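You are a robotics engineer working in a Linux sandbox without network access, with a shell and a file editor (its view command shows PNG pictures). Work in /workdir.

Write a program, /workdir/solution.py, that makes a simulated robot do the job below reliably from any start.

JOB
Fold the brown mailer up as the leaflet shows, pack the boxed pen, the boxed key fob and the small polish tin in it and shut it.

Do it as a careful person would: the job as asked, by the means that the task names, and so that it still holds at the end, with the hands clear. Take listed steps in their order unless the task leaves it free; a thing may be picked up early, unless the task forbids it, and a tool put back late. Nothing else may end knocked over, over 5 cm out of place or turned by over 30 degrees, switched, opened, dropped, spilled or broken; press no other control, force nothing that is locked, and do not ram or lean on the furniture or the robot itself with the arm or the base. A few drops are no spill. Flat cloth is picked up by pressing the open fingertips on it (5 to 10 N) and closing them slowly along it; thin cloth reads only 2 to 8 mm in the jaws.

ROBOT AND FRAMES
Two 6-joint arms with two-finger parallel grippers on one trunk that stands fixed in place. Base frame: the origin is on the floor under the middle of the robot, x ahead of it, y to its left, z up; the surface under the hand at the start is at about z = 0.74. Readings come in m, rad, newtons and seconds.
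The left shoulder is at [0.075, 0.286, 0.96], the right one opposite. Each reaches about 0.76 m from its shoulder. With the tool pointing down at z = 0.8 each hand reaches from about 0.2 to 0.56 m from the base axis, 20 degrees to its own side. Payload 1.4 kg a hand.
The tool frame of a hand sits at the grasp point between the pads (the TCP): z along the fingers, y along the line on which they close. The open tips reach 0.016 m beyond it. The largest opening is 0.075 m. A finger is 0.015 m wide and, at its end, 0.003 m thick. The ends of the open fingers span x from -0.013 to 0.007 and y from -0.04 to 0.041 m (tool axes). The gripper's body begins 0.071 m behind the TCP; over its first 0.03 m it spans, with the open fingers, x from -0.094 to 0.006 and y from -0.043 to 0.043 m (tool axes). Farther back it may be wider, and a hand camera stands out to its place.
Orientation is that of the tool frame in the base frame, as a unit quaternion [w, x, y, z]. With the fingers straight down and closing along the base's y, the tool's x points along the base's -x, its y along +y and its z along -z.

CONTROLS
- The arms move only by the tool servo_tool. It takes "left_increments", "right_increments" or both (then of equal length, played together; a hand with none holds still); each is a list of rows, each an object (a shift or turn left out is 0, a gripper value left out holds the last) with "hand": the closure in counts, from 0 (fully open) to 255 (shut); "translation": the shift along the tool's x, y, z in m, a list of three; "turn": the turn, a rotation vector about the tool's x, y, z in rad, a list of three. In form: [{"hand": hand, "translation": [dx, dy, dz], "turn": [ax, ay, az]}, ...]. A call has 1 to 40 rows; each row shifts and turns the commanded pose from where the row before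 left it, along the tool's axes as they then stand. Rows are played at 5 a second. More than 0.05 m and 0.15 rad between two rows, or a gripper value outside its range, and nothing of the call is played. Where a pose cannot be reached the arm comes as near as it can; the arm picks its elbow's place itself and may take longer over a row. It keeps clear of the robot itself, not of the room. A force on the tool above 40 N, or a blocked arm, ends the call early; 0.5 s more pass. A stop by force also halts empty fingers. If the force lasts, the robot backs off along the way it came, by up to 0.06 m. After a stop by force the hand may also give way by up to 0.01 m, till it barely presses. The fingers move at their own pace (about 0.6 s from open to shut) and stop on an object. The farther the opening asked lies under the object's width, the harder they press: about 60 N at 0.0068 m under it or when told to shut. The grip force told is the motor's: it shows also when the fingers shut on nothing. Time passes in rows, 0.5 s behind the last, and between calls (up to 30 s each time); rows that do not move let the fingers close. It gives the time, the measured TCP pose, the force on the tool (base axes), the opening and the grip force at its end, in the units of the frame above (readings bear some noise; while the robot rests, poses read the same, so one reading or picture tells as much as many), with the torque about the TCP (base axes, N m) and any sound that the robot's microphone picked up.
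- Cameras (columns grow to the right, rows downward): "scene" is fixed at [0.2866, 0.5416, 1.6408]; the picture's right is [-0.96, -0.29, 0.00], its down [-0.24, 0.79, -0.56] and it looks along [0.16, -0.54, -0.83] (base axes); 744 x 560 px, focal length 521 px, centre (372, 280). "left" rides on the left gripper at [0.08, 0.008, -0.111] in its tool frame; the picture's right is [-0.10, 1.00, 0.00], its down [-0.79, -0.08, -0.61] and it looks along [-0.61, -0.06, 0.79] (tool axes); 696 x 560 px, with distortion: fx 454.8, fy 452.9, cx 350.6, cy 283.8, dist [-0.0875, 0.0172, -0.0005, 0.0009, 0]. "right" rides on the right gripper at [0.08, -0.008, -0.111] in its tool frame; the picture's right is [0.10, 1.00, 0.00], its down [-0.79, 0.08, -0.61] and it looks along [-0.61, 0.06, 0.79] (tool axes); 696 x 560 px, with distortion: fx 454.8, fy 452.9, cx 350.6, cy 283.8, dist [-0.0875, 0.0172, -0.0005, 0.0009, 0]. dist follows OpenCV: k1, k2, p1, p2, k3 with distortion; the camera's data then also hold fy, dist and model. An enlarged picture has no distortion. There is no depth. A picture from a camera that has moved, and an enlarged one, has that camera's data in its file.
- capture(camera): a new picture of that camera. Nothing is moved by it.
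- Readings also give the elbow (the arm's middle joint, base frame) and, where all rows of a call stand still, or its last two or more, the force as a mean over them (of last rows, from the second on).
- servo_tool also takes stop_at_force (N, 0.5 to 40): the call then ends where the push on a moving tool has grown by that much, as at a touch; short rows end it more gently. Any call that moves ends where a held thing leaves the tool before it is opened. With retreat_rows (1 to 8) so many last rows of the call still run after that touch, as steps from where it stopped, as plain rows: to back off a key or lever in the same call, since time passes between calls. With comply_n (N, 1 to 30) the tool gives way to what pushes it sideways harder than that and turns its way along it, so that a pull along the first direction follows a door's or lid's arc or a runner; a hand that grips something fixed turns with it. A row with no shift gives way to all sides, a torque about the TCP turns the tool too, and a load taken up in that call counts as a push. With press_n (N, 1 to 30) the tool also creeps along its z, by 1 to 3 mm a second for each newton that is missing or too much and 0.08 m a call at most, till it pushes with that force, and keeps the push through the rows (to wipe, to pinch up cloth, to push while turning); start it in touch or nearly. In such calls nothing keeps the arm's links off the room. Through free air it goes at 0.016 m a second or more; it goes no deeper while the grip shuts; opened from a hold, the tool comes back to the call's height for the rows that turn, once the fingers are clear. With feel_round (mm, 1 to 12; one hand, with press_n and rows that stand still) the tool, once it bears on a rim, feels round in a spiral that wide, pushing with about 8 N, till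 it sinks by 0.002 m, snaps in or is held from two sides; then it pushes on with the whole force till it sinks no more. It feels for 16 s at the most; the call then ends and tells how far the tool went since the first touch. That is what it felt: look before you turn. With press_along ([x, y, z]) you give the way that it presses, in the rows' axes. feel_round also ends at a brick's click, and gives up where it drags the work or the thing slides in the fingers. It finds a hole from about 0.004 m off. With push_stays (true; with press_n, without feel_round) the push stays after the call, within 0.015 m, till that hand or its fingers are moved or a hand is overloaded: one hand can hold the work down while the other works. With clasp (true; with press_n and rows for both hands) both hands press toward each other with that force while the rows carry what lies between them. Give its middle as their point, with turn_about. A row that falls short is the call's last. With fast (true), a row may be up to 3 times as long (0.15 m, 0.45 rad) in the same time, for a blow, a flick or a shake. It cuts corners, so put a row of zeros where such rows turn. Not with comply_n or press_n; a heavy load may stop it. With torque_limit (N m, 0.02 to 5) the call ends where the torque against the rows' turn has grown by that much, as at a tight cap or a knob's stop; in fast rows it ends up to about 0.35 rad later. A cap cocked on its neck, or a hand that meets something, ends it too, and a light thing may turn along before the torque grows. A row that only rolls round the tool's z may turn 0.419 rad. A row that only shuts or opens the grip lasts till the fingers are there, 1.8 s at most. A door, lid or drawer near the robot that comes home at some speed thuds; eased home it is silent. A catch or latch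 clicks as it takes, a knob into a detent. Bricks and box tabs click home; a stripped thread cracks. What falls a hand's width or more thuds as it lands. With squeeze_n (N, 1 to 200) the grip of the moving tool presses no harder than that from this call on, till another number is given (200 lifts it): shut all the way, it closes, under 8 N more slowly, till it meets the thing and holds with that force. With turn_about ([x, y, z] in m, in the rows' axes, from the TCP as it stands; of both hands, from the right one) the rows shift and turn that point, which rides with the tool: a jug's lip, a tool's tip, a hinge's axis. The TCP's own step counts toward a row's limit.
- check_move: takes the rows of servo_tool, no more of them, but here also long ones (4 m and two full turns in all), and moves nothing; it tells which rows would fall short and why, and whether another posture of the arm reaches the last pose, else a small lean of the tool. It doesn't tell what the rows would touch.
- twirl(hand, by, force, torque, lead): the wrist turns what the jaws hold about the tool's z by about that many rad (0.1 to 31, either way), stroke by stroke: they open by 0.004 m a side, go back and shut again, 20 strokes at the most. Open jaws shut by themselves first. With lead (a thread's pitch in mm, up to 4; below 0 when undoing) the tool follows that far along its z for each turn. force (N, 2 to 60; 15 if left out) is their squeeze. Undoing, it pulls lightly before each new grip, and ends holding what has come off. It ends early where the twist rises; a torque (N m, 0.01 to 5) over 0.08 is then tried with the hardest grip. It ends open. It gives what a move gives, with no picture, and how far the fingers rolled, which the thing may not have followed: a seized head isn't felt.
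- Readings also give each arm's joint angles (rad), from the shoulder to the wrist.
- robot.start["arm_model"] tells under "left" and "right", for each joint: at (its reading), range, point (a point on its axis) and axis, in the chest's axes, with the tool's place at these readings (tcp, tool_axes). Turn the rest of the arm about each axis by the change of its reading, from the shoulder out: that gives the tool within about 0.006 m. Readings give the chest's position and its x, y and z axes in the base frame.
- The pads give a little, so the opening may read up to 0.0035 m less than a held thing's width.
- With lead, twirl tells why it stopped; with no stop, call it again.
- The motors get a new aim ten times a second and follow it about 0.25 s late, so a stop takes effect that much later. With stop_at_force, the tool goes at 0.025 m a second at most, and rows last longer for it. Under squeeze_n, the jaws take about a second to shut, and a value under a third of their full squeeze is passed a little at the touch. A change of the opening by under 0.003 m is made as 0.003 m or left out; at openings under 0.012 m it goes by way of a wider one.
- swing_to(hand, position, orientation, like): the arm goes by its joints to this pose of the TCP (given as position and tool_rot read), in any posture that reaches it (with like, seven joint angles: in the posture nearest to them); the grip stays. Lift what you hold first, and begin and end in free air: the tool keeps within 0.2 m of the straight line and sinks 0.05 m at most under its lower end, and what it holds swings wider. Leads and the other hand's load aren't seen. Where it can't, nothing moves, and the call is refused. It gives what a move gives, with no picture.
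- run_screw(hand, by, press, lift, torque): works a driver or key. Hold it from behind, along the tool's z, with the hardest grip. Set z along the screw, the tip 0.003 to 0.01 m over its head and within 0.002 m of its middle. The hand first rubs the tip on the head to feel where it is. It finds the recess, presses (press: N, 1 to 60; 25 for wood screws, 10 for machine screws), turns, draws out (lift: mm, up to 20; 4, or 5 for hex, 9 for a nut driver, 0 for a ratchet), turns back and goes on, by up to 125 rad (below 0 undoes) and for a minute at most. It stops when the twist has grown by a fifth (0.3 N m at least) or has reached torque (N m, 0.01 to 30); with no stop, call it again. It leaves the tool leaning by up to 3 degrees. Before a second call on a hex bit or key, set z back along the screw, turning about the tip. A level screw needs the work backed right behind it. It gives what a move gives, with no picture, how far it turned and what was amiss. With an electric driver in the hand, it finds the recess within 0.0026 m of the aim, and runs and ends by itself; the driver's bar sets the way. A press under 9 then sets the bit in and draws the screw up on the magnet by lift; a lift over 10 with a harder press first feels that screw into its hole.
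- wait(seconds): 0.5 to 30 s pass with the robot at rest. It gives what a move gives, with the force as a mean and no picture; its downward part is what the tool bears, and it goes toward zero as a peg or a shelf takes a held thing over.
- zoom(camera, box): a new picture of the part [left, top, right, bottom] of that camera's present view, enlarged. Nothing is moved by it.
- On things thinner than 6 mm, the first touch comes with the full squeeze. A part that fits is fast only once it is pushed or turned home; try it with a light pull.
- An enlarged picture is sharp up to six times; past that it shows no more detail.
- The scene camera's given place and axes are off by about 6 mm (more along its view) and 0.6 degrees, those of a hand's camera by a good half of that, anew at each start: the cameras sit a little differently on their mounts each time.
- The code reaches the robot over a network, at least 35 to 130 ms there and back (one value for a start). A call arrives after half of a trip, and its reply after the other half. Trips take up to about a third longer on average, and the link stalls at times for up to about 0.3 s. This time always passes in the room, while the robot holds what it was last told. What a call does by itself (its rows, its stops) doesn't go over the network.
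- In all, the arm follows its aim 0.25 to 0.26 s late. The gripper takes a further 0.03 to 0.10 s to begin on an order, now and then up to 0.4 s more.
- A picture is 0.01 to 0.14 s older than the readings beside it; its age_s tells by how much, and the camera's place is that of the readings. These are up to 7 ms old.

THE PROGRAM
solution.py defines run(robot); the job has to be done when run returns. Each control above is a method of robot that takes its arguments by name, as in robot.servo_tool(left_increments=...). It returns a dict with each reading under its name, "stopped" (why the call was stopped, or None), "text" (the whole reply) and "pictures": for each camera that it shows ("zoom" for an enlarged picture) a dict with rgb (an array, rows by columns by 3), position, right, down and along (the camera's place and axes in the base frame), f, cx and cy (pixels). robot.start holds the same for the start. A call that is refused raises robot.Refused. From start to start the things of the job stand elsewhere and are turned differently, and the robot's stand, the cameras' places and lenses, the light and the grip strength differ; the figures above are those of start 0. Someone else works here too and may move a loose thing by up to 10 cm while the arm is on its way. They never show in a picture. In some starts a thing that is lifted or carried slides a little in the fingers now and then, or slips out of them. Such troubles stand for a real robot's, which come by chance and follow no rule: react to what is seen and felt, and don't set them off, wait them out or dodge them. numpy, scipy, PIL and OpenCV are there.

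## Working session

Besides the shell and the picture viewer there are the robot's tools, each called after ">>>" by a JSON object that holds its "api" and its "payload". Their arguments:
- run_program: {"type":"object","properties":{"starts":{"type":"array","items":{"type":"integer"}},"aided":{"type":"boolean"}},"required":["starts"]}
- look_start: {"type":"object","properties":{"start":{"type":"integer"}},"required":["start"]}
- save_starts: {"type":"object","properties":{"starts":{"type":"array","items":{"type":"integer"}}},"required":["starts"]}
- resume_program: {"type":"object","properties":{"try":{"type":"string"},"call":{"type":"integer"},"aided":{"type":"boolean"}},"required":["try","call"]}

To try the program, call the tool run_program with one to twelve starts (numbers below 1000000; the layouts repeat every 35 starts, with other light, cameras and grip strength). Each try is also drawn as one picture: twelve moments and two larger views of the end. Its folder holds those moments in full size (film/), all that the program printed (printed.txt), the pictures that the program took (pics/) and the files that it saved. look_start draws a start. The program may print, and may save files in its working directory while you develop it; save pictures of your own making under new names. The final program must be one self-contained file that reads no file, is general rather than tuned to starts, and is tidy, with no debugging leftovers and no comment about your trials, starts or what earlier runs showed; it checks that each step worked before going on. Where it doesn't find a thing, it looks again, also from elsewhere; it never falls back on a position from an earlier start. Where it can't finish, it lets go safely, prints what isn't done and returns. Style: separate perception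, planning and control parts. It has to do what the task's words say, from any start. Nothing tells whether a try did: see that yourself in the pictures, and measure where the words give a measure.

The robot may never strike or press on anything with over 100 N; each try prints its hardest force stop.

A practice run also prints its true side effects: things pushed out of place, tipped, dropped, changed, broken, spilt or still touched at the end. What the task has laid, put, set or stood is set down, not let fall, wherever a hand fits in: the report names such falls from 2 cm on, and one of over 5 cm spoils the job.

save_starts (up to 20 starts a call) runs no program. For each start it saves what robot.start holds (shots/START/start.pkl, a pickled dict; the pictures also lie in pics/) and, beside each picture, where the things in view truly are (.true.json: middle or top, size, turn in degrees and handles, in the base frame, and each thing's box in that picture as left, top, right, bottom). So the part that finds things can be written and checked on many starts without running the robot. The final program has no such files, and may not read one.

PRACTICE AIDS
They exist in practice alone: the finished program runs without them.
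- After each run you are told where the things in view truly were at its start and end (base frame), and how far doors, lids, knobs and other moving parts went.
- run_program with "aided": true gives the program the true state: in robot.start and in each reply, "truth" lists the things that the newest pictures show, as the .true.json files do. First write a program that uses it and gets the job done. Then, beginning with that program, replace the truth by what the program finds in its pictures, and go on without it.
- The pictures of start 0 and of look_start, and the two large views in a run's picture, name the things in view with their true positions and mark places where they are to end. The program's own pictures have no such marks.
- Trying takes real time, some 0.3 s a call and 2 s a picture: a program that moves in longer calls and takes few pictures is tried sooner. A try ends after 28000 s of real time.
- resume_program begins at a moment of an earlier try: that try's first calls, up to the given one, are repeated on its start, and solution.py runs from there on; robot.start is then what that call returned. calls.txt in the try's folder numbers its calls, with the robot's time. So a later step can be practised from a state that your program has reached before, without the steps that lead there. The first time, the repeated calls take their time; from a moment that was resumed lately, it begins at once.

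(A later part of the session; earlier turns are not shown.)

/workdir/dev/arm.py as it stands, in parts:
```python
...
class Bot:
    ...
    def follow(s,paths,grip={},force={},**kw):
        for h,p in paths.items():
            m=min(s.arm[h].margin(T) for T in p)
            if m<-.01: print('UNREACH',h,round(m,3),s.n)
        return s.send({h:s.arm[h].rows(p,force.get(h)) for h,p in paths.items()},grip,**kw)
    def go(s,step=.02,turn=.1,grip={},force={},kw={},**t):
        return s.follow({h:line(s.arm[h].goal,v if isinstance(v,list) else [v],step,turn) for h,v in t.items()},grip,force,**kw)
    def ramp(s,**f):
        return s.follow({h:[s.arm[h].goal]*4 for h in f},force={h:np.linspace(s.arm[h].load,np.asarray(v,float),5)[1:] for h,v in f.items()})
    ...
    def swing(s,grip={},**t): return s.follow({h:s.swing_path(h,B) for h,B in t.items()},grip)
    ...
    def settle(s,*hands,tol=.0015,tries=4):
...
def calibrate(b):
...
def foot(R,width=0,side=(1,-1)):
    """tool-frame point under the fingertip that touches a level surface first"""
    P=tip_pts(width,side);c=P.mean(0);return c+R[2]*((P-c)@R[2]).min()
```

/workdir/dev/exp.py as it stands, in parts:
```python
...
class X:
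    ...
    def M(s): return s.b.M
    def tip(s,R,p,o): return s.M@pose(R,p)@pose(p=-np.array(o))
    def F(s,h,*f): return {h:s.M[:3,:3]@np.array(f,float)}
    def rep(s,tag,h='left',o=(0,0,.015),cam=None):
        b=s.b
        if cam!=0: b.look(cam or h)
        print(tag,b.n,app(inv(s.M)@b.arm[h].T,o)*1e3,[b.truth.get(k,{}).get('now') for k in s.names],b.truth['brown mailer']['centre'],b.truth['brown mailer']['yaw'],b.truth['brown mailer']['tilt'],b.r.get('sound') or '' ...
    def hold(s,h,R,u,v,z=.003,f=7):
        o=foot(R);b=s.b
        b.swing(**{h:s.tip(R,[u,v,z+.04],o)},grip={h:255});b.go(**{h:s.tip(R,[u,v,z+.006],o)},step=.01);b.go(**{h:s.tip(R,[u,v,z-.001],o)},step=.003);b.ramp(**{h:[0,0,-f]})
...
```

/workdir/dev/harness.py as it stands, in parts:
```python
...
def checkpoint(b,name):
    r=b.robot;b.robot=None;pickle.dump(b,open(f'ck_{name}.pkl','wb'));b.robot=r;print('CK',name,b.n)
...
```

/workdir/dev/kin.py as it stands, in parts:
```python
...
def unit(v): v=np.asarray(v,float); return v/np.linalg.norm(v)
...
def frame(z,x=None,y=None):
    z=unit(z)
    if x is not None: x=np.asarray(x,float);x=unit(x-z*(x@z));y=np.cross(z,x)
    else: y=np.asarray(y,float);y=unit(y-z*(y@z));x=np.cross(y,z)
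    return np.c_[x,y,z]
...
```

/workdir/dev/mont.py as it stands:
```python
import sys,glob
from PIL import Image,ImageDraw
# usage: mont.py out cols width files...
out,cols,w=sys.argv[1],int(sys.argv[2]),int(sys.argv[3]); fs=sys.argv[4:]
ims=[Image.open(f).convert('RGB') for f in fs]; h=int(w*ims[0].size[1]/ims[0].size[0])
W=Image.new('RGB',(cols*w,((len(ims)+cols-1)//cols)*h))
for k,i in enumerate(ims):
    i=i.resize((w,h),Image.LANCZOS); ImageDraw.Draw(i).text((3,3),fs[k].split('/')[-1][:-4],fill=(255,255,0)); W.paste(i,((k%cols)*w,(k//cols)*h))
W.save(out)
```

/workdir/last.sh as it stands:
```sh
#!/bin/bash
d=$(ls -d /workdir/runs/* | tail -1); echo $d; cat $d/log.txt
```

```bash
cd /workdir; ./last.sh; python3 dev/mont.py pics/m.png 3 560 $(ls $(ls -d runs/* | tail -1)/pics/*scene.png | tail -9)
```

```text
/workdir/runs/024_start5
under 70 [197.5 128.5   5.2] [19.6, 6.1, -1.9, 0.0, 0.0] [0.372, 0.101, 0.741] -77.0 0 
lift 72 [163.2 117.   74.8] [49.5, 24.2, 2.3, 0.0, 0.0] [0.373, 0.1, 0.741] -78.0 0 
lift 74 [108.1 116.1 120.7] [24.0, 5.5, 2.3, 0.0, 0.0] [0.373, 0.1, 0.741] -78.0 0 
lift 76 [ 51.4 116.1 128.7] [24.0, 5.5, -2.2, 0.0, 0.0] [0.373, 0.1, 0.741] -78.0 0 
lift 78 [  7.6 115.5 119.5] [24.0, 5.5, -2.2, 0.0, 0.0] [0.373, 0.1, 0.741] -78.0 0 
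lift 80 [-27.3 115.4  98.9] [24.0, 5.6, -2.2, 0.0, 0.0] [0.373, 0.1, 0.741] -78.0 0 
away 82 [108.8 203.1 131.4] [24.0, 5.6, -2.2, 0.0, 0.0] [0.373, 0.1, 0.741] -78.0 0 
back 85 [ 72.7 139.4  48.9] [24.0, 5.6, -2.2, 0.0, 0.0] [0.373, 0.1, 0.741] -78.0 0 
back 87 [ 87.5 140.   48.5] [24.0, 5.6, -2.2, 0.0, 0.0] [0.373, 0.1, 0.741] -78.0 0 
back 89 [102.1 140.   49.3] [24.0, 5.6, -2.2, 0.0, 0.0] [0.373, 0.1, 0.741] -78.0 0 
off 91 [ 47.2 201.3  60.1] [24.0, 5.6, -2.2, 0.0, 0.0] [0.373, 0.1, 0.741] -78.0 0 
CK w 91
```

View /workdir/pics/m.png

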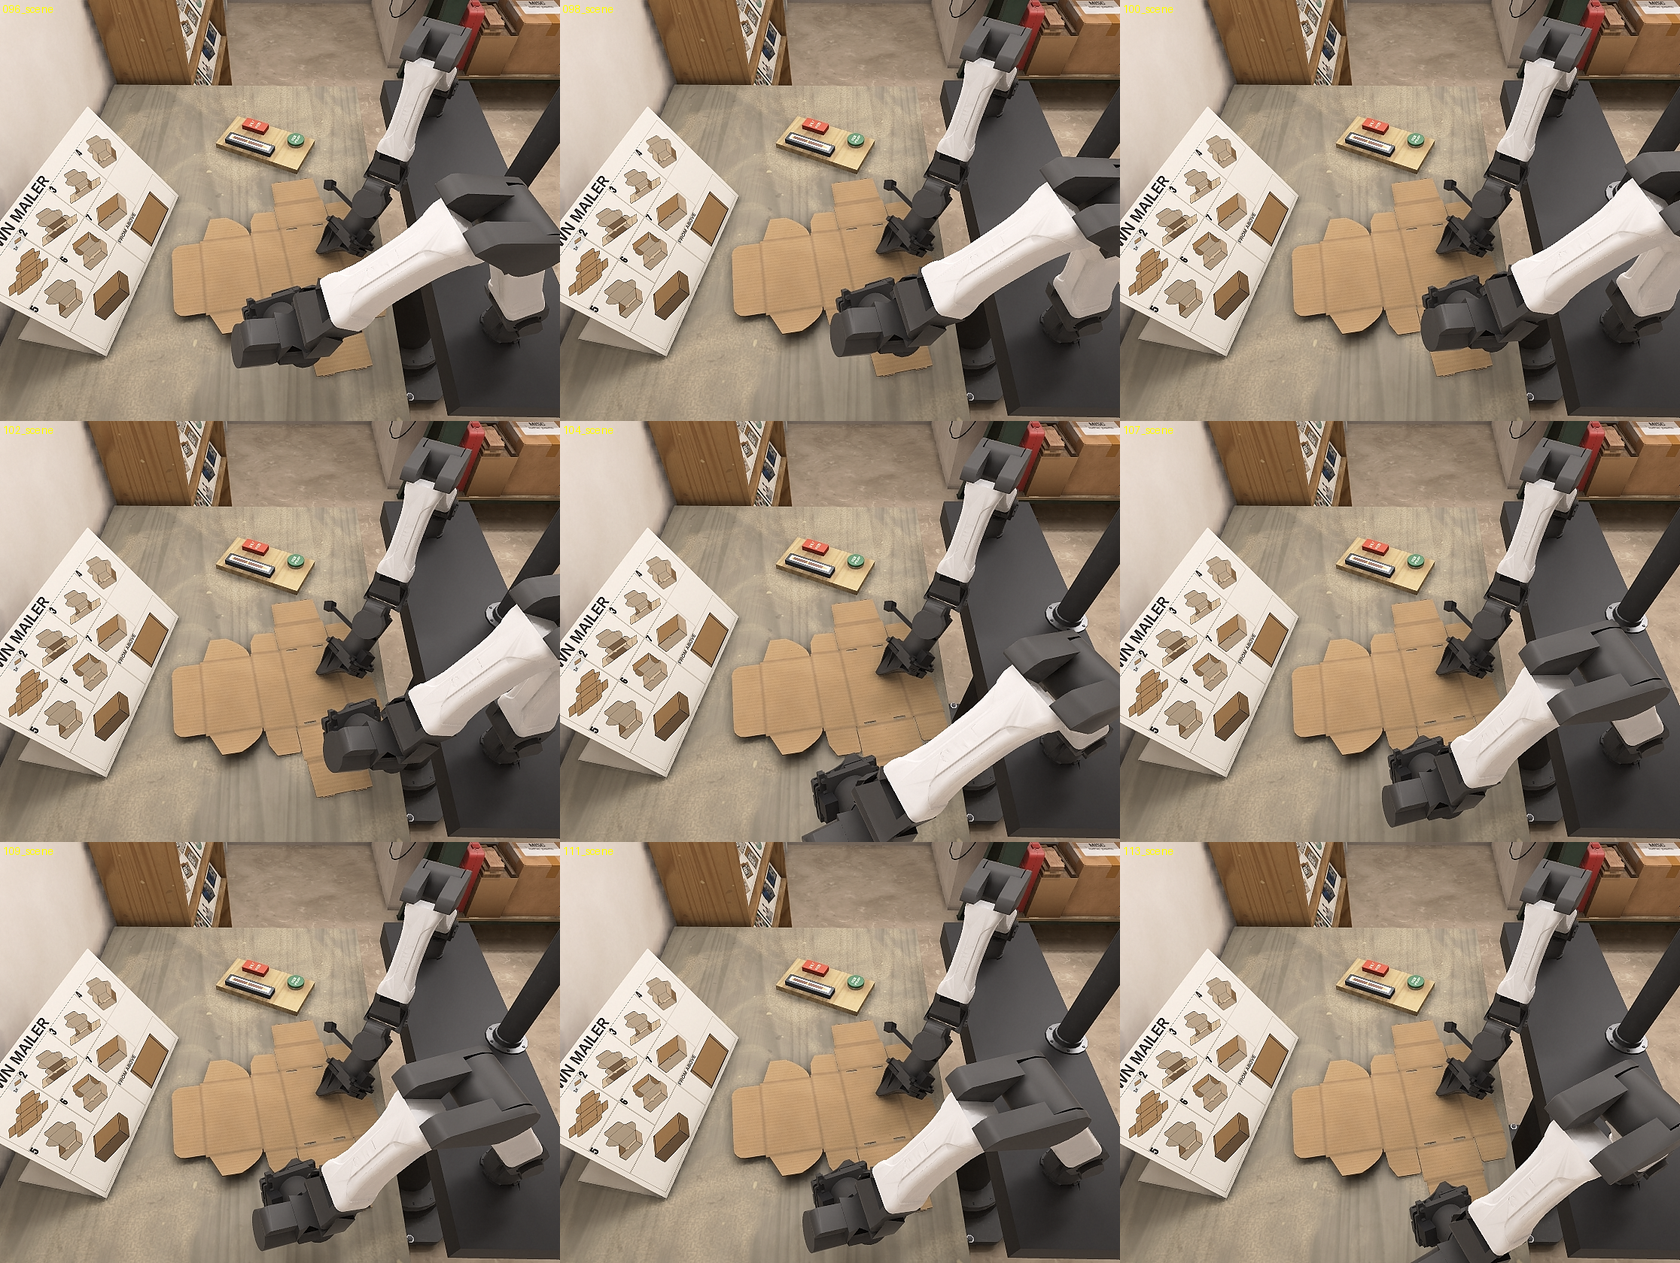

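```bash
cd /workdir; python3 - <<'E'
s=open('dev/exp.py').read()
s+='''
    def lift(s,h,hinge,ax,edge,d,xdir,top=50,t=10,f=4,follow=.8):
        """friction lift: edge point (u,v), outward normal d, about hinge point/axis"""
        b=s.b;d=unit(np.r_[d,0.]);Z=np.array([0,0,1.]);hp=np.r_[hinge,.0015];t=np.radians(t);ax=np.array(ax,float);e=np.r_[edge,0.]
        R=frame(-d*np.sin(t)-Z*np.cos(t),x=np.cross(Z,d)*np.sign(np.cross(Z,d)@xdir));side=int(np.sign(R[:,1]@d));o=foot(R,.075,(side,));o[1]=side*.0375
        P=lambda rr,z:e+d*rr+Z*z
        b.swing(**{h:s.tip(R,P(.012,.03),o)},grip={h:0})
        b.go(**{h:s.tip(R,P(.01,.005),o)},step=.01);b.settle(h)
        b.go(**{h:s.tip(R,P(.01,-.002),o)},step=.003);b.ramp(**{h:[0,0,-2]})
        b.go(**{h:s.tip(R,P(0,-.002),o)},step=.003,force=s.F(h,0,0,-2));b.ramp(**s.F(h,*(-d*f-Z)));s.rep('in',h,o,0)
        r=np.linalg.norm(np.cross(ax,e-hp));da=np.degrees(.003/r)
        for A in (np.arange(da/2,10,da),np.arange(10,30,da*1.5),np.arange(30,top+1,da*2)):
            path=[];Fs=[]
            for a in np.radians(A):
                Q=rot(ax*a);path.append(s.tip(rot(ax*a*follow)@R,hp+Q@(P(0,-.0005)-hp),o));Fs.append(s.M[:3,:3]@Q@(-d*f+Z*.5))
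            b.follow({h:path},force={h:np.array(Fs)});s.rep('up',h,o)
        b.go(**{h:s.tip(rot(ax*a*follow)@R,hp+Q@(P(.025,0)-hp),o)},step=.01);s.rep('off',h,o)
        return R,o
'''
open('dev/exp.py','w').write(s)
E
cat > solution.py <<'E'
import sys,pickle; sys.path.insert(0,'/workdir/dev')
from exp import *
@quiet
def run(robot):
    b=Bot(robot);calibrate(b);checkpoint(b,'cal');x=X(b,('left lid wing','back wall','lid','tuck flap'));tip=x.tip
    x.hold('right',frame([.5,.5,-.75],x=[0,-1,0]),0.0,-.02,f=9)
    R,o=x.lift('left',(.0614,0),(0,-1,0),(.2372,.112),(.94,.34),[0,-1,0],top=55)
    checkpoint(b,'w')
E
```

```text
(no output)
```

>>> {"api": "run_program", "payload": {"starts": [17], "aided": true}}

```text
start 17: the program ran to its end; ended at 57 s after 27 calls; force stops 0; side effects: mb box is still touched; picture: runs/025_start17/film.png
truly, at the start (base frame, m): brown mailer middle [0.341, 0.09, 0.741], turned -69.0 degrees; boxed pen middle [0.413, -0.265, 0.766], turned -139.0 degrees; brown mailer inside top [0.345, 0.092, 0.743], turned -69.0 degrees; boxed key fob middle [0.37, -0.329, 0.766], turned -139.0 degrees; small polish tin middle [0.29, -0.226, 0.766], turned -139.0 degrees; brown mailer front wall middle [0.251, 0.055, 0.741], turned to 0.0 degrees (shut 90.0, open 0.0); order board middle [0.365, -0.267, 0.749], turned -139.0 degrees; brown mailer right front ear middle [0.299, -0.064, 0.741], turned to -0.0 degrees (shut 90.0, open 0.0); brown mailer right outer wall middle [0.392, -0.039, 0.741], turned to 0.0 degrees (shut 90.0, open 0.0); brown mailer left front ear middle [0.206, 0.174, 0.741], turned to -0.0 degrees (shut 90.0, open 0.0); brown mailer right inner wall middle [0.42, -0.111, 0.741],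 turned to 0.0 degrees (shut 90.0, open 0.0); brown mailer right wall top middle [0.406, -0.076, 0.741], turned to 0.0 degrees (shut 90.0, open 0.0); brown mailer back wall middle [0.432, 0.125, 0.741], turned to -0.0 degrees (shut 90.0, open 0.0); brown mailer left outer wall middle [0.291, 0.219, 0.741], turned to 0.0 degrees (shut 90.0, open 0.0); brown mailer right back ear middle [0.477, 0.006, 0.741], turned to 0.0 degrees (shut 90.0, open 0.0); brown mailer left wall top middle [0.276, 0.256, 0.741], turned to 0.0 degrees (shut 90.0, open 0.0)
truly, at the end (base frame, m): brown mailer middle [0.341, 0.09, 0.741], turned -69.0 degrees; boxed pen middle [0.413, -0.265, 0.766], turned -139.0 degrees; brown mailer inside top [0.345, 0.092, 0.743], turned -69.0 degrees; boxed key fob middle [0.37, -0.329, 0.766], turned -139.0 degrees; small polish tin middle [0.29, -0.226, 0.766], turned -139.0 degrees; brown mailer left lid wing middle [0.478, 0.271, 0.742], turned to 0.0 degrees (shut 90.0, open 0.0); brown mailer front wall middle [0.251, 0.055, 0.742], turned to 0.0 degrees (shut 90.0, open 0.0); brown mailer lid middle [0.521, 0.161, 0.741], turned to 0.0 degrees (shut 90.0, open 0.0); brown mailer back wall middle [0.432, 0.126, 0.741], turned to 0.0 degrees (shut 90.0, open 0.0); brown mailer left back ear middle [0.384, 0.244, 0.742], turned to 0.0 degrees (shut 90.0, open 0.0); brown mailer right outer wall middle [0.392, -0.039, 0.741], turned to 0.0 degrees (shut 90.0, open 0.0); brown mailer tuck flap middle [0.606, 0.194, 0.741], turned to -0.0 degrees (shut 90.0, open 0.0); brown mailer right front ear middle [0.299, -0.063, 0.742], turned to 0.0 degrees (shut 90.0, open 0.0); brown mailer right back ear middle [0.477, 0.006, 0.742], turned to 0.0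 degrees (shut 90.0, open 0.0); brown mailer right wall top middle [0.406, -0.075, 0.741], turned to -0.0 degrees (shut 90.0, open 0.0); brown mailer left outer wall middle [0.291, 0.22, 0.741], turned to 0.0 degrees (shut 90.0, open 0.0)
truly, parts that move: brown mailer front wall turns from 90 (shut) to 0 (open) degrees: 0 at the start, 0 to 0 on the way, 0 at the end; brown mailer right front ear turns from 90 (shut) to 0 (open) degrees: -0 at the start, -0 to -0 on the way, 0 at the end; brown mailer right outer wall turns from 90 (shut) to 0 (open) degrees: 0 at the start, 0 to 0 on the way, 0 at the end; brown mailer left front ear turns from 90 (shut) to 0 (open) degrees: -0 at the start, -0 to -0 on the way, 0 at the end; brown mailer right inner wall turns from 90 (shut) to 0 (open) degrees: 0 at the start, 0 to 0 on the way, -0 at the end; brown mailer right wall top turns from 90 (shut) to 0 (open) degrees: 0 at the start, 0 to 0 on the way, -0 at the end; brown mailer back wall turns from 90 (shut) to 0 (open) degrees: -0 at the start, -0 to -0 on the way, 0 at the end; brown mailer left outer wall turns from 90 (shut) to 0 (open) degrees: 0 at the start, 0 to 0 on the way, 0 at the end
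EXC Halt(('left ', 'row 1 (row 1: joint 6 at its end (1 is at the shoulder); short by 0.005 m and 0.07 rad)'))
```

```bash
cd /workdir; ./last.sh; python3 dev/mont.py pics/m.png 4 400 $(ls $(ls -d runs/* | tail -1)/pics/*left.png | tail -4)
```

```text
/workdir/runs/025_start17
scene 405 0.841995841995842
no view
no view
no view
left [(170, 1.0), (169, 0.99), (126, 0.88), (151, 0.9)] [3.1 2.3 3.1 1.4] [ 1.5 -0.7  0.3  2.9  2.5  0.2]
no view
no view
no view
right [(158, 0.93), (157, 0.9), (151, 0.74), (138, 0.9)] [1.1 1.  1.5 1.6] [-0.9 -0.   0.3 -1.5 -0.8  0.2]
CK cal 20
UNREACH left -0.172 24
UNREACH left -0.175 25
STOPPED 27 None [('left ', 'row 1 (row 1: joint 6 at its end (1 is at the shoulder); short by 0.005 m and 0.07 rad)')]
  File "/workdir/dev/exp.py", line 39, in lift
    b.go(**{h:s.tip(R,P(.01,.005),o)},step=.01);b.settle(h)
                                                ~~~~~~~~^^^
  File "/workdir/dev/arm.py", line 131, in settle
    s.send(Q)
    ~~~~~~^^^
  File "/workdir/dev/arm.py", line 99, in send
    if s.r['stopped'] or short: print('STOPPED',s.n,s.r['stopped'],short);raise Halt(s.r['stopped'] or short[0])
                                                                          ^^^^^^^^^^^^^^^^^^^^^^^^^^^^^^^^^^^^^^
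arm.Halt: ('left ', 'row 1 (row 1: joint 6 at its end (1 is at the shoulder); short by 0.005 m and 0.07 rad)')
```

View /workdir/pics/m.png

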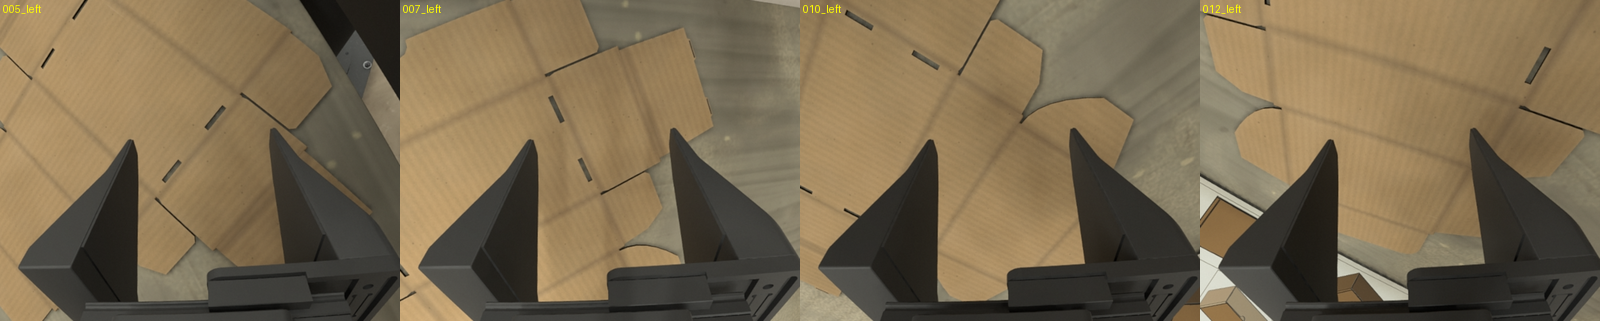

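```bash
cd /workdir; ls; ls dev runs; wc -l dev/*.py; cat solution.py; cat last.sh
```

```text
dev
last.sh
pics
runs
shots
solution.py
start0
tab.py
tab2.py
dev:
__pycache__
arm.py
cal1.pkl
cal1.py
cal2.py
cal3.py
ctl.py
exp.py
fb.py
fr.py
harness.py
kin.py
model.py
mont.py
prof.py
rect.py
sid.py
sid2.py
tips.py
tips2.py
util.py
vis.py
zero.py

runs:
002_start0
004_start0
005_start17
006_start17
007_start17
007_start5
007_start9
008_start17
009_start17
010_start17
011_start17
012_start17
013_start5
014_start5
015_start5
016_start5
017_start5
018_start5
019_start5
020_start5
021_start5
022_start5
023_start5
024_start5
025_start17
  173 dev/arm.py
   17 dev/cal1.py
   37 dev/cal2.py
    6 dev/cal3.py
   56 dev/ctl.py
   49 dev/exp.py
    7 dev/fb.py
   16 dev/fr.py
   16 dev/harness.py
   66 dev/kin.py
   61 dev/model.py
    9 dev/mont.py
   15 dev/prof.py
   12 dev/rect.py
   15 dev/sid.py
   10 dev/sid2.py
   19 dev/tips.py
   15 dev/tips2.py
    5 dev/util.py
  121 dev/vis.py
   15 dev/zero.py
  740 total
import sys,pickle; sys.path.insert(0,'/workdir/dev')
from exp import *
@quiet
def run(robot):
    b=Bot(robot);calibrate(b);checkpoint(b,'cal');x=X(b,('left lid wing','back wall','lid','tuck flap'));tip=x.tip
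    x.hold('right',frame([.5,.5,-.75],x=[0,-1,0]),0.0,-.02,f=9)
    R,o=x.lift('left',(.0614,0),(0,-1,0),(.2372,.112),(.94,.34),[0,-1,0],top=55)
    checkpoint(b,'w')
#!/bin/bash
d=$(ls -d /workdir/runs/* | tail -1); echo $d; cat $d/log.txt
```

```bash
cd /workdir; cat dev/kin.py dev/model.py dev/arm.py
```

```text
import numpy as np
from scipy.spatial.transform import Rotation as Ro, Slerp

def rot(v): return Ro.from_rotvec(np.asarray(v,float)).as_matrix()
def rotvec(R): return Ro.from_matrix(R).as_rotvec()
def unit(v): v=np.asarray(v,float); return v/np.linalg.norm(v)
def pose(R=np.eye(3),p=(0,0,0)):
    T=np.eye(4);T[:3,:3]=R;T[:3,3]=p;return T
def inv(T): return pose(T[:3,:3].T,-T[:3,:3].T@T[:3,3])
def app(T,p): return np.asarray(p,float)@T[:3,:3].T+T[:3,3]
def rz(a): return rot([0,0,a])
def axrot(a,q):
    x,y,z=a;K=np.array([[0,-z,y],[z,0,-x],[-y,x,0]]);return np.eye(3)+np.sin(q)*K+(1-np.cos(q))*K@K
def frame(z,x=None,y=None):
    z=unit(z)
    if x is not None: x=np.asarray(x,float);x=unit(x-z*(x@z));y=np.cross(z,x)
    else: y=np.asarray(y,float);y=unit(y-z*(y@z));x=np.cross(y,z)
    return np.c_[x,y,z]
Q0=np.array([0,0,np.pi/2,0,np.pi/2,0])
LO=np.array([-2.583,-1.536,0.035,-1.536,0.035,-2.059]);HI=np.array([3.019,2.059,3.054,1.536,3.107,2.059])
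class Chain:
    def __init__(s,h):
        g=1 if h=='left' else -1
        s.g=g
        s.P=np.array([[.06,.3*g,.9191],[.08,.3*g,.96],[.08,.3*g,1.224],[.325,.3*g,1.284],[.399,.3*g,1.284],[.4343,.3*g,1.284]])
        s.A=np.array([[0,0,-g],[0,1,0],[0,1,0],[0,1,0],[0,0,g],[-g,0,0]],float)
        s.T0=pose(np.array([[0,0,1],[0,1,0],[-1,0,0]],float),[.5653,.3*g,1.24])
    def links(s,q):
        T=np.eye(4);out=[];pts=[];axs=[]
        for i in range(6):
            pts.append(app(T,s.P[i]));axs.append(T[:3,:3]@s.A[i])
            R=axrot(s.A[i],q[i]-Q0[i]);T=T@pose(R,s.P[i]-R@s.P[i]);out.append(T)
        return out,np.array(pts),np.array(axs)
    def fk(s,q): return s.links(q)[0][-1]@s.T0
    def jac(s,q):
        L,p,a=s.links(q);T=L[-1]@s.T0
        return T,np.r_[np.cross(a,T[:3,3]-p).T,a.T]
    def ik(s,T):
        """closed form, elbow up; returns q, margin (rad; negative when out of range)"""
        g=s.g;R=T[:3,:3];z=R[:,2]
        w=T[:3,3]-.044*R[:,0]-.1663*z
        d=w-s.P[0];az=np.arctan2(d[1],d[0]);r=np.hypot(d[0],d[1])-.02;hh=w[2]-.96
        Rl=rz(-az)@R@s.T0[:3,:3].T
        zl=Rl[:,0]
        yaw=np.arcsin(np.clip(zl[1],-1,1));pitch=np.arctan2(-zl[2],zl[0])
        if pitch<-1.5: pitch+=2*np.pi
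        Rr=(axrot((0,1,0),pitch)@rz(yaw)).T@Rl
        roll=np.arctan2(Rr[2,1],Rr[1,1])
        r4=r-.074*np.cos(pitch);h4=hh+.074*np.sin(pitch)
        l1=.264;l2=np.hypot(.245,.06);D=np.hypot(r4,h4)
        c=(D*D-l1*l1-l2*l2)/(2*l1*l2);over=max(D-l1-l2,0)
        e=np.arccos(np.clip(c,-1,1))
        q2=np.arctan2(r4,h4)-np.arctan2(l2*np.sin(e),l1+l2*np.cos(e))
        q3=e+np.arctan2(.06,.245)
        q4=pitch-q2-(q3-np.pi/2)
        q=np.array([-g*az,q2,q3,q4,np.pi/2+g*yaw,-g*roll])
        m=min((q-LO).min(),(HI-q).min(),e-0.25)-over*10
        return q,m
if __name__=='__main__':
    rng=np.random.default_rng(0)
    for h in('left','right'):
        c=Chain(h)
        for i in range(5):
            q=np.array([.5,.5,1.5,.5,1.5,0])+rng.uniform(-.7,.7,6)
            print(np.abs(c.ik(c.fk(q))[0]-q).max())
    print(Chain('left').fk([0.759, 0.264, 1.496, 1.372, 1.56, 0.742]))
import numpy as np
from kin import *
TH=0.003; TABLE=0.74
def _mirror(half): return half+[(u,-v) for u,v in half[::-1]]
def _panels():
    """name: (parent, point on hinge, hinge axis, outline) in the flat blank: u to the lid, v to the left"""
    P={'floor':(None,None,None,_mirror([(-.0614,.1034),(.0614,.1034)]))}
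    notch=[(-.1315+.011*np.sin(a),.011*np.cos(a)) for a in (0,.52,1.05)]
    P['front']=('floor',(-.0614,0),(0,1,0),_mirror(notch[::-1]+[(-.1315,.0998),(-.0614,.0998)])+[(-.1205,0)])
    P['back']=('floor',(.0614,0),(0,-1,0),_mirror([(.0614,.0998),(.1327,.0998)]))
    P['lid']=('back',(.1327,0),(0,-1,0),_mirror([(.1327,.0924),(.2513,.0924)]))
    P['tuck']=('lid',(.2513,0),(0,-1,0),_mirror([(.2513,.0874)]+[(.293+.023*np.sin(a),.0644+.023*np.cos(a)) for a in np.linspace(0,np.pi/2,5)]))
    ear=[(.0647,.0998),(.0647,.153),(.0683,.1568),(.114,.1568),(.1273,.1323),(.130,.0998)]
    wing=[(.135,.0924),(.136,.1005),(.140,.110),(.147,.1205),(.156,.1312),(.183,.1535),(.2223,.1535),(.2443,.0924)]
    for s,g in (('L',1),('R',-1)):
        f=lambda pts,k=1:[(k*u,g*v) for u,v in pts]
        ax=(g,0,0)
        P['fear'+s]=('front',(0,g*.0998),ax,f(ear,-1))
        P['bear'+s]=('back',(0,g*.0998),ax,f(ear))
        P['wing'+s]=('lid',(0,g*.0924),ax,f(wing))
        P['outer'+s]=('floor',(0,g*.1034),ax,f([(-.0625,.1034),(-.0625,.1742),(.0625,.1742),(.0625,.1034)]))
        P['top'+s]=('outer'+s,(0,g*.1742),ax,f([(-.0585,.1742),(-.0585,.181),(.0585,.181),(.0585,.1742)]))
        P['inner'+s]=('top'+s,(0,g*.181),ax,f([(-.0585,.181),(-.0553,.249),(.0553,.249),(.0585,.181)]))
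    out={}
    for n,(par,h,ax,poly) in P.items():
        poly=np.array(poly,float)
        if np.sum(poly[:,0]*np.roll(poly[:,1],-1)-poly[:,1]*np.roll(poly[:,0],-1))<0: poly=poly[::-1]
        out[n]=(par,None if h is None else np.array([h[0],h[1],TH/2]),ax,poly)
    return out
PANELS=_panels()
SLOTS=[np.array([(a*.0193,g*.0943),(a*.045,g*.0943),(a*.045,g*.099),(a*.0193,g*.099)]) for a in (1,-1) for g in (1,-1)]
def panel_poses(ang):
    T={}
    for n,(par,h,ax,_) in PANELS.items():
        if par is None: T[n]=np.eye(4);continue
        R=axrot(ax,np.radians(ang.get(n,0.)));T[n]=T[par]@pose(R,h-R@h)
    return T
def inside(poly,p):
    a=poly[None];b=np.roll(poly,-1,0)[None];x=p[:,None,0];y=p[:,None,1]
    c=((a[...,1]>y)!=(b[...,1]>y))&(x<a[...,0]+(y-a[...,1])*(b[...,0]-a[...,0])/(b[...,1]-a[...,1]+1e-12))
    return c.sum(1)%2==1
def edge_samples(poly,gap=.005,trim=.0015):
    pts=[];nrm=[]
    for a,b in zip(poly,np.roll(poly,-1,0)):
        L=np.linalg.norm(b-a)
        if L<2*trim+.001: continue
        d=(b-a)/L;n=max(1,int(L/gap))
        for t in trim+(np.arange(n)+.5)/n*(L-2*trim): pts.append(a+d*t);nrm.append((d[1],-d[0]))
    return np.array(pts),np.array(nrm)
def flat_edges():
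    pts=[];nrm=[]
    for n,(_,_,_,poly) in PANELS.items():
        p,q=edge_samples(poly);keep=np.ones(len(p),bool)
        for m,(_,_,_,o) in PANELS.items():
            if m!=n: keep&=~inside(o,p+q*.0008)
        if n.startswith('inner'): keep&=~((np.abs(p[:,1])>.248)&(np.abs(p[:,0])>.019)&(np.abs(p[:,0])<.046))
        pts.append(p[keep]);nrm.append(q[keep])
    for s in SLOTS:
        p,q=edge_samples(s,.004,.001);q=q*np.sign(((s.mean(0)-p)*q).sum(1))[:,None];pts.append(p);nrm.append(q)
    p=np.concatenate(pts);q=np.concatenate(nrm)
    return np.c_[p,np.full(len(p),TH)],np.c_[q,np.zeros(len(q))]
import numpy as np
from scipy.optimize import least_squares
from kin import *
from vis import *
H=('left','right')
DOWN=np.array([[-1,0,0],[0,1,0],[0,0,-1.]])
def read_pose(r,h):
    w,x,y,z=r[h+'_tool_rot']; return pose(Ro.from_quat([x,y,z,w]).as_matrix(),r[h+'_position'])
def blend(A,B,t): return pose(A[:3,:3]@rot(t*rotvec(A[:3,:3].T@B[:3,:3])),A[:3,3]+(B[:3,3]-A[:3,3])*t)
def gap(A,B): return np.linalg.norm(B[:3,3]-A[:3,3]),np.linalg.norm(rotvec(A[:3,:3].T@B[:3,:3]))
def line(A,Bs,step=.02,turn=.1):
    out=[]
    for B in Bs:
        d,a=gap(A,B);n=max(1,int(np.ceil(max(d/step,a/turn))))
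        out+=[blend(A,B,(k+1)/n) for k in range(n)];A=B
    return out
MASS=[(1,.9,(.08,1.09)),(2,.8,(.2,1.27)),(3,.47,(.38,1.3)),(4,.4,(.42,1.284)),(5,.7,(.48,1.28))]
FLEX=np.radians([0,.06,.06,.55,.55,0]);PLAY=np.radians([.15,.11,.05,.04,.13,.14])
KP=np.array([80,80,80,10,10,10.])
class Halt(Exception): pass
class Arm:
    def __init__(s,h,r):
        s.h=h;s.c=Chain(h);s.off=np.zeros(6);s.B=np.eye(4);s.X=mount(h);s.obs=[]
        s.cmd=read_pose(r,h);s.qc=s.c.ik(s.cmd)[0];s.side=np.zeros(6);s.way=np.zeros(6);s.q=s.qc.copy();s.fscale=np.ones(6)
        s.update(r);s.goal=s.T.copy();s.trim=np.zeros(6);s.grip=0
    def gravity(s,q):
        L,p,a=s.c.links(q);t=np.zeros(6)
        for i,m,(x,z) in MASS:
            d=app(L[i],[x,.3*s.c.g,z])-p[:i+1];t[:i+1]+=9.81*m*(a[:i+1,1]*d[:,0]-a[:i+1,0]*d[:,1])
        return t
    def friction(s,g): return s.fscale*np.array([7,2.3*abs(g[1]),19,14,15,15])*1e-3
    def update(s,r):
        q=np.delete(np.array(r[s.h+'_joint angles']),2);T=read_pose(r,s.h)
        F,J=s.c.jac(q);W=np.array([1/.0002]*3+[1/.001]*3);e=np.r_[T[:3,3]-F[:3,3],rotvec(T[:3,:3]@F[:3,:3].T)]
        A=J*W[:,None];q=q+np.linalg.solve(A.T@A+np.eye(6)/.0008**2,A.T@(e*W))
        s.way=np.clip(s.way+np.where(np.abs(q-s.q)>.0015,(q-s.q)/PLAY,0),-1,1);s.q=q
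        s.width=r[s.h+'_width'];s.force=np.array(r[s.h+'_force'])
    tau=0.;load=np.zeros(3)
    def bent(s): return s.q+FLEX*(s.gravity(s.q)-s.tau)-PLAY*s.way
    @property
    def T(s): return s.B@s.c.fk(s.bent()+s.off)
    def margin(s,T): return s.c.ik(inv(s.B)@T)[1]
    def motor(s,T):
        q=s.c.ik(inv(s.B)@T)[0]-s.off;g=s.gravity(q);return q-FLEX*g,g
    def rows(s,path,force=None,lead=1.):
        """path: true poses; returns servo rows that lead each joint by its friction"""
        out=[];prev=s.motor(s.goal)[0]
        for k,T in enumerate(path):
            q,g=s.motor(T);s.side=np.clip(s.side+(q-prev)/.002,-1,1);prev=q
            side=s.side
            f=np.zeros(3) if force is None else np.asarray(force[k] if np.ndim(force)==2 else force,float)
            s.load=f;s.tau=s.c.jac(q)[1][:3].T@f;push=s.tau*(1/KP+FLEX)
            qc=np.clip(q+side*lead*(s.friction(g)+PLAY)+s.trim+push+[0,-.003,-.003,0,0,0],LO+.005,HI-.005)
            out.append(qc)
        s.goal=path[-1];return out
    def fit(s,M):
        sg=np.r_[[.015]*3,[.05]*3,[.012]*3,[.008]*3]
        def make(y): x=y*sg;return x[:6],pose(p=s.c.P[0])@small(x[6:])@pose(p=-s.c.P[0])
        def res(y):
            off,B=make(y);out=[y]
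            for q,C,S in s.obs:
                E=inv(C)@B@s.c.fk(q+off)@s.X;out.append(S@np.r_[E[:3,3],rotvec(E[:3,:3])])
            return np.concatenate(out)
        o=least_squares(res,np.zeros(12),loss='soft_l1',f_scale=2,max_nfev=30);s.off,s.B=make(o.x)
        return np.linalg.norm(res(o.x)[12:].reshape(-1,6),axis=1)
class Bot:
    def __init__(s,robot):
        s.robot=robot;s.r=robot.start;s.arm={h:Arm(h,s.r) for h in H};s.n=0;s.truth={};s.note(s.r)
    def call(s,name,**kw):
        s.n+=1;r=getattr(s.robot,name)(**kw);s.note(r);return r
    def note(s,r):
        for t in r.get('truth',[]) or []: s.truth[t['name'].replace('brown mailer ','')]=t
    def send(s,Q,grip={},**kw):
        """Q: {hand: list of commanded joint vectors}"""
        n=max(len(q) for q in Q.values());seq={h:[] for h in Q};cur={h:s.arm[h].qc for h in Q}
        for k in range(n):
            nx={h:Q[h][min(k,len(Q[h])-1)] for h in Q};m=1
            while True:
                P={h:[s.arm[h].c.fk(cur[h]+(nx[h]-cur[h])*i/m) for i in range(m+1)] for h in Q}
                if all(d<.048 and a<.145 for h in Q for d,a in map(gap,P[h],P[h][1:])): break
                m+=1
            for h in Q:
                gk=grip.get(h);gk=gk[min(k,len(gk)-1)] if isinstance(gk,list) else gk
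                seq[h]+=[(T,gk) for T in P[h][1:]]
            cur=nx
        n=len(next(iter(seq.values())))
        for a0 in range(0,n,40):
            args={}
            for h in Q:
                a=s.arm[h];rows=[]
                for T,gk in seq[h][a0:a0+40]:
                    D=inv(a.cmd)@T;a.cmd=T;row={'translation':D[:3,3].tolist(),'turn':rotvec(D[:3,:3]).tolist()}
                    if gk is not None: row['hand']=a.grip=int(gk)
                    rows.append(row)
                args[h+'_increments']=rows;a.qc=a.c.ik(a.cmd)[0]
            s.r=s.call('servo_tool',**args,**kw)
            for a in s.arm.values(): a.update(s.r)
            short=[(k[:5],v) for k,v in s.r.items() if 'out of reach' in k]
            if s.r['stopped'] or short: print('STOPPED',s.n,s.r['stopped'],short);raise Halt(s.r['stopped'] or short[0])
        return s.r
    def follow(s,paths,grip={},force={},**kw):
        for h,p in paths.items():
            m=min(s.arm[h].margin(T) for T in p)
            if m<-.01: print('UNREACH',h,round(m,3),s.n)
        return s.send({h:s.arm[h].rows(p,force.get(h)) for h,p in paths.items()},grip,**kw)
    def go(s,step=.02,turn=.1,grip={},force={},kw={},**t):
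        return s.follow({h:line(s.arm[h].goal,v if isinstance(v,list) else [v],step,turn) for h,v in t.items()},grip,force,**kw)
    def ramp(s,**f):
        return s.follow({h:[s.arm[h].goal]*4 for h in f},force={h:np.linspace(s.arm[h].load,np.asarray(v,float),5)[1:] for h,v in f.items()})
    def swing_path(s,h,B,dq=.11):
        a=s.arm[h];A=a.goal;qa=a.c.ik(inv(a.B)@A)[0];qb=a.c.ik(inv(a.B)@B)[0]
        n=int(max(np.abs(qb-qa).max()/dq,gap(A,B)[0]/.035))+1;out=[]
        for t in (np.arange(n)+1)/n:
            T=a.B@a.c.fk(qa+(qb-qa)*t);low=A[2,3]+(B[2,3]-A[2,3])*t
            U=T.copy();U[2,3]=max(T[2,3],low);out.append(U if a.margin(U)>=min(0,a.margin(T)) else T)
        return line(A,out[:-1]+[blend(out[-2] if n>1 else A,B,.75),B],.04,.13)
    def swing(s,grip={},**t): return s.follow({h:s.swing_path(h,B) for h,B in t.items()},grip)
    def error(s,h): a=s.arm[h];return a.T[:3,3]-a.goal[:3,3]
    def settle(s,*hands,tol=.0015,tries=4):
        for i in range(tries):
            Q={}
            for h in hands:
                a=s.arm[h]
                if np.linalg.norm(s.error(h))<tol: continue
                q,g=a.motor(a.goal);e=q-(a.q-PLAY*a.way);fr=a.friction(g);lead=a.qc-a.q;qc=a.qc.copy()
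                for j in range(6):
                    if abs(e[j])<(.0015 if j<3 else .004): continue
                    sg=np.sign(e[j]);qc[j]=a.q[j]+sg*max(lead[j]*sg,.85*fr[j])+e[j]*.8;a.side[j]=sg
                Q[h]=[qc]
            if not Q: break
            s.send(Q)
        return i
    def look(s,c): return View(s.call('capture',camera=c)['pictures'][c])
    def zoom(s,P,half):
        v=s.scene;Pc=app(inv(v.T),P);c=v.px(Pc);r=v.f[0]*half/Pc[2]
        b=np.clip([c[0]-r*1.33,c[1]-r,c[0]+r*1.33,c[1]+r],0,[v.w,v.h,v.w,v.h])
        return View(s.call('zoom',camera='scene',box=[int(x) for x in b])['pictures']['zoom'])
def view_pose(a,M,aim,roll,side,dist,tilt0):
    P=app(M,[aim[0],aim[1],0]);az=np.arctan2(*(P-a.c.P[0])[1::-1])
    for tilt in tilt0+np.arange(0,1.4,.1):
        Rc=rz(az)@rot([side,-tilt,0])@DOWN@rz(roll);C=pose(Rc,P-dist*Rc[:,2]);T=C@inv(a.X)
        T=T@pose(p=[-.03,0,0])
        pts=app(T,[[0,0,.016],[.1,0,-.13],[-.09,0,-.08],[-.044,0,-.17]])
        if a.margin(T)>.12 and pts[:,2].min()>TABLE+.07 and pts[:,0].min()>.19: return T
def calibrate(b):
    b.scene=View(b.r['pictures']['scene']);M,_=find_blank(b.scene)
    park={'left':pose(rz(.9)@rot([0,-.3,0])@DOWN,[.29,.60,.97]),'right':pose(rz(-.2)@rot([0,-.3,0])@DOWN,[.36,-.40,.97])}
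    b.park=park
    b.swing(**park)
    v=b.zoom(app(M,[.09,0,0]),.28);C,_,rms,n,fr=fit_flat(v,inv(M)@v.T,True,sig=(.012,.02));b.scene_fix=M@C@inv(v.T);b.M=M
    print('scene',n,fr)
    for h in H:
        a=b.arm[h];g=a.c.g;views=[];raw=[]
        for aim,roll,side,tilt in [((0,.08*g),0,0,.3),((.0,.10*g),1.2*g,.3*g,.1),((.12,.05*g),1.9*g,-.2*g,.2),((.14,0),.5*g,.45*g,.6),((.05,-.08*g),-.5*g,-.4*g,.3),((-.03,-.02*g),-1.3*g,0,0),((.1,.1*g),-.8*g,.3*g,.7)]:
            T=view_pose(a,M,aim,roll,side,.27,tilt)
            if T is None: print('no view');continue
            b.swing(grip={h:0},**{h:T});v=b.look(h);views.append(v);raw.append(a.bent())
        tips=find_tips(views,h);a.X=fit_mount(views[0],tips,h)
        for rnd in range(2):
            a.obs=[];info=[]
            for v,q in zip(views,raw):
                C,Hh,rms,n,fr=fit_flat(v,inv(M)@a.B@a.c.fk(q+a.off)@a.X,rnd==0,(14,9,6,4,3,3) if rnd==0 else (8,5,3,3));info.append((n,round(float(fr),2)))
                if n>50 and fr>.6:
                    cov=np.linalg.inv(Hh+np.eye(6))+np.diag([.0007**2]*3+[.002**2]*3);a.obs.append((q,M@C,np.linalg.cholesky(np.linalg.inv(cov)).T))
            e=a.fit(M)
        a.goal=a.T;print(h,info,e.round(1),np.degrees(a.off).round(1))
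        b.swing(**{h:park[h]})

TIP=np.array([[x,y,z] for x,z in((.0055,.015),(-.005,.015)) for y in(0,.0025)])
def tip_pts(width,side=(1,-1)): return np.concatenate([(TIP+[0,width/2,0])*[1,g,1] for g in side])
def foot(R,width=0,side=(1,-1)):
    """tool-frame point under the fingertip that touches a level surface first"""
    P=tip_pts(width,side);c=P.mean(0);return c+R[2]*((P-c)@R[2]).min()
```

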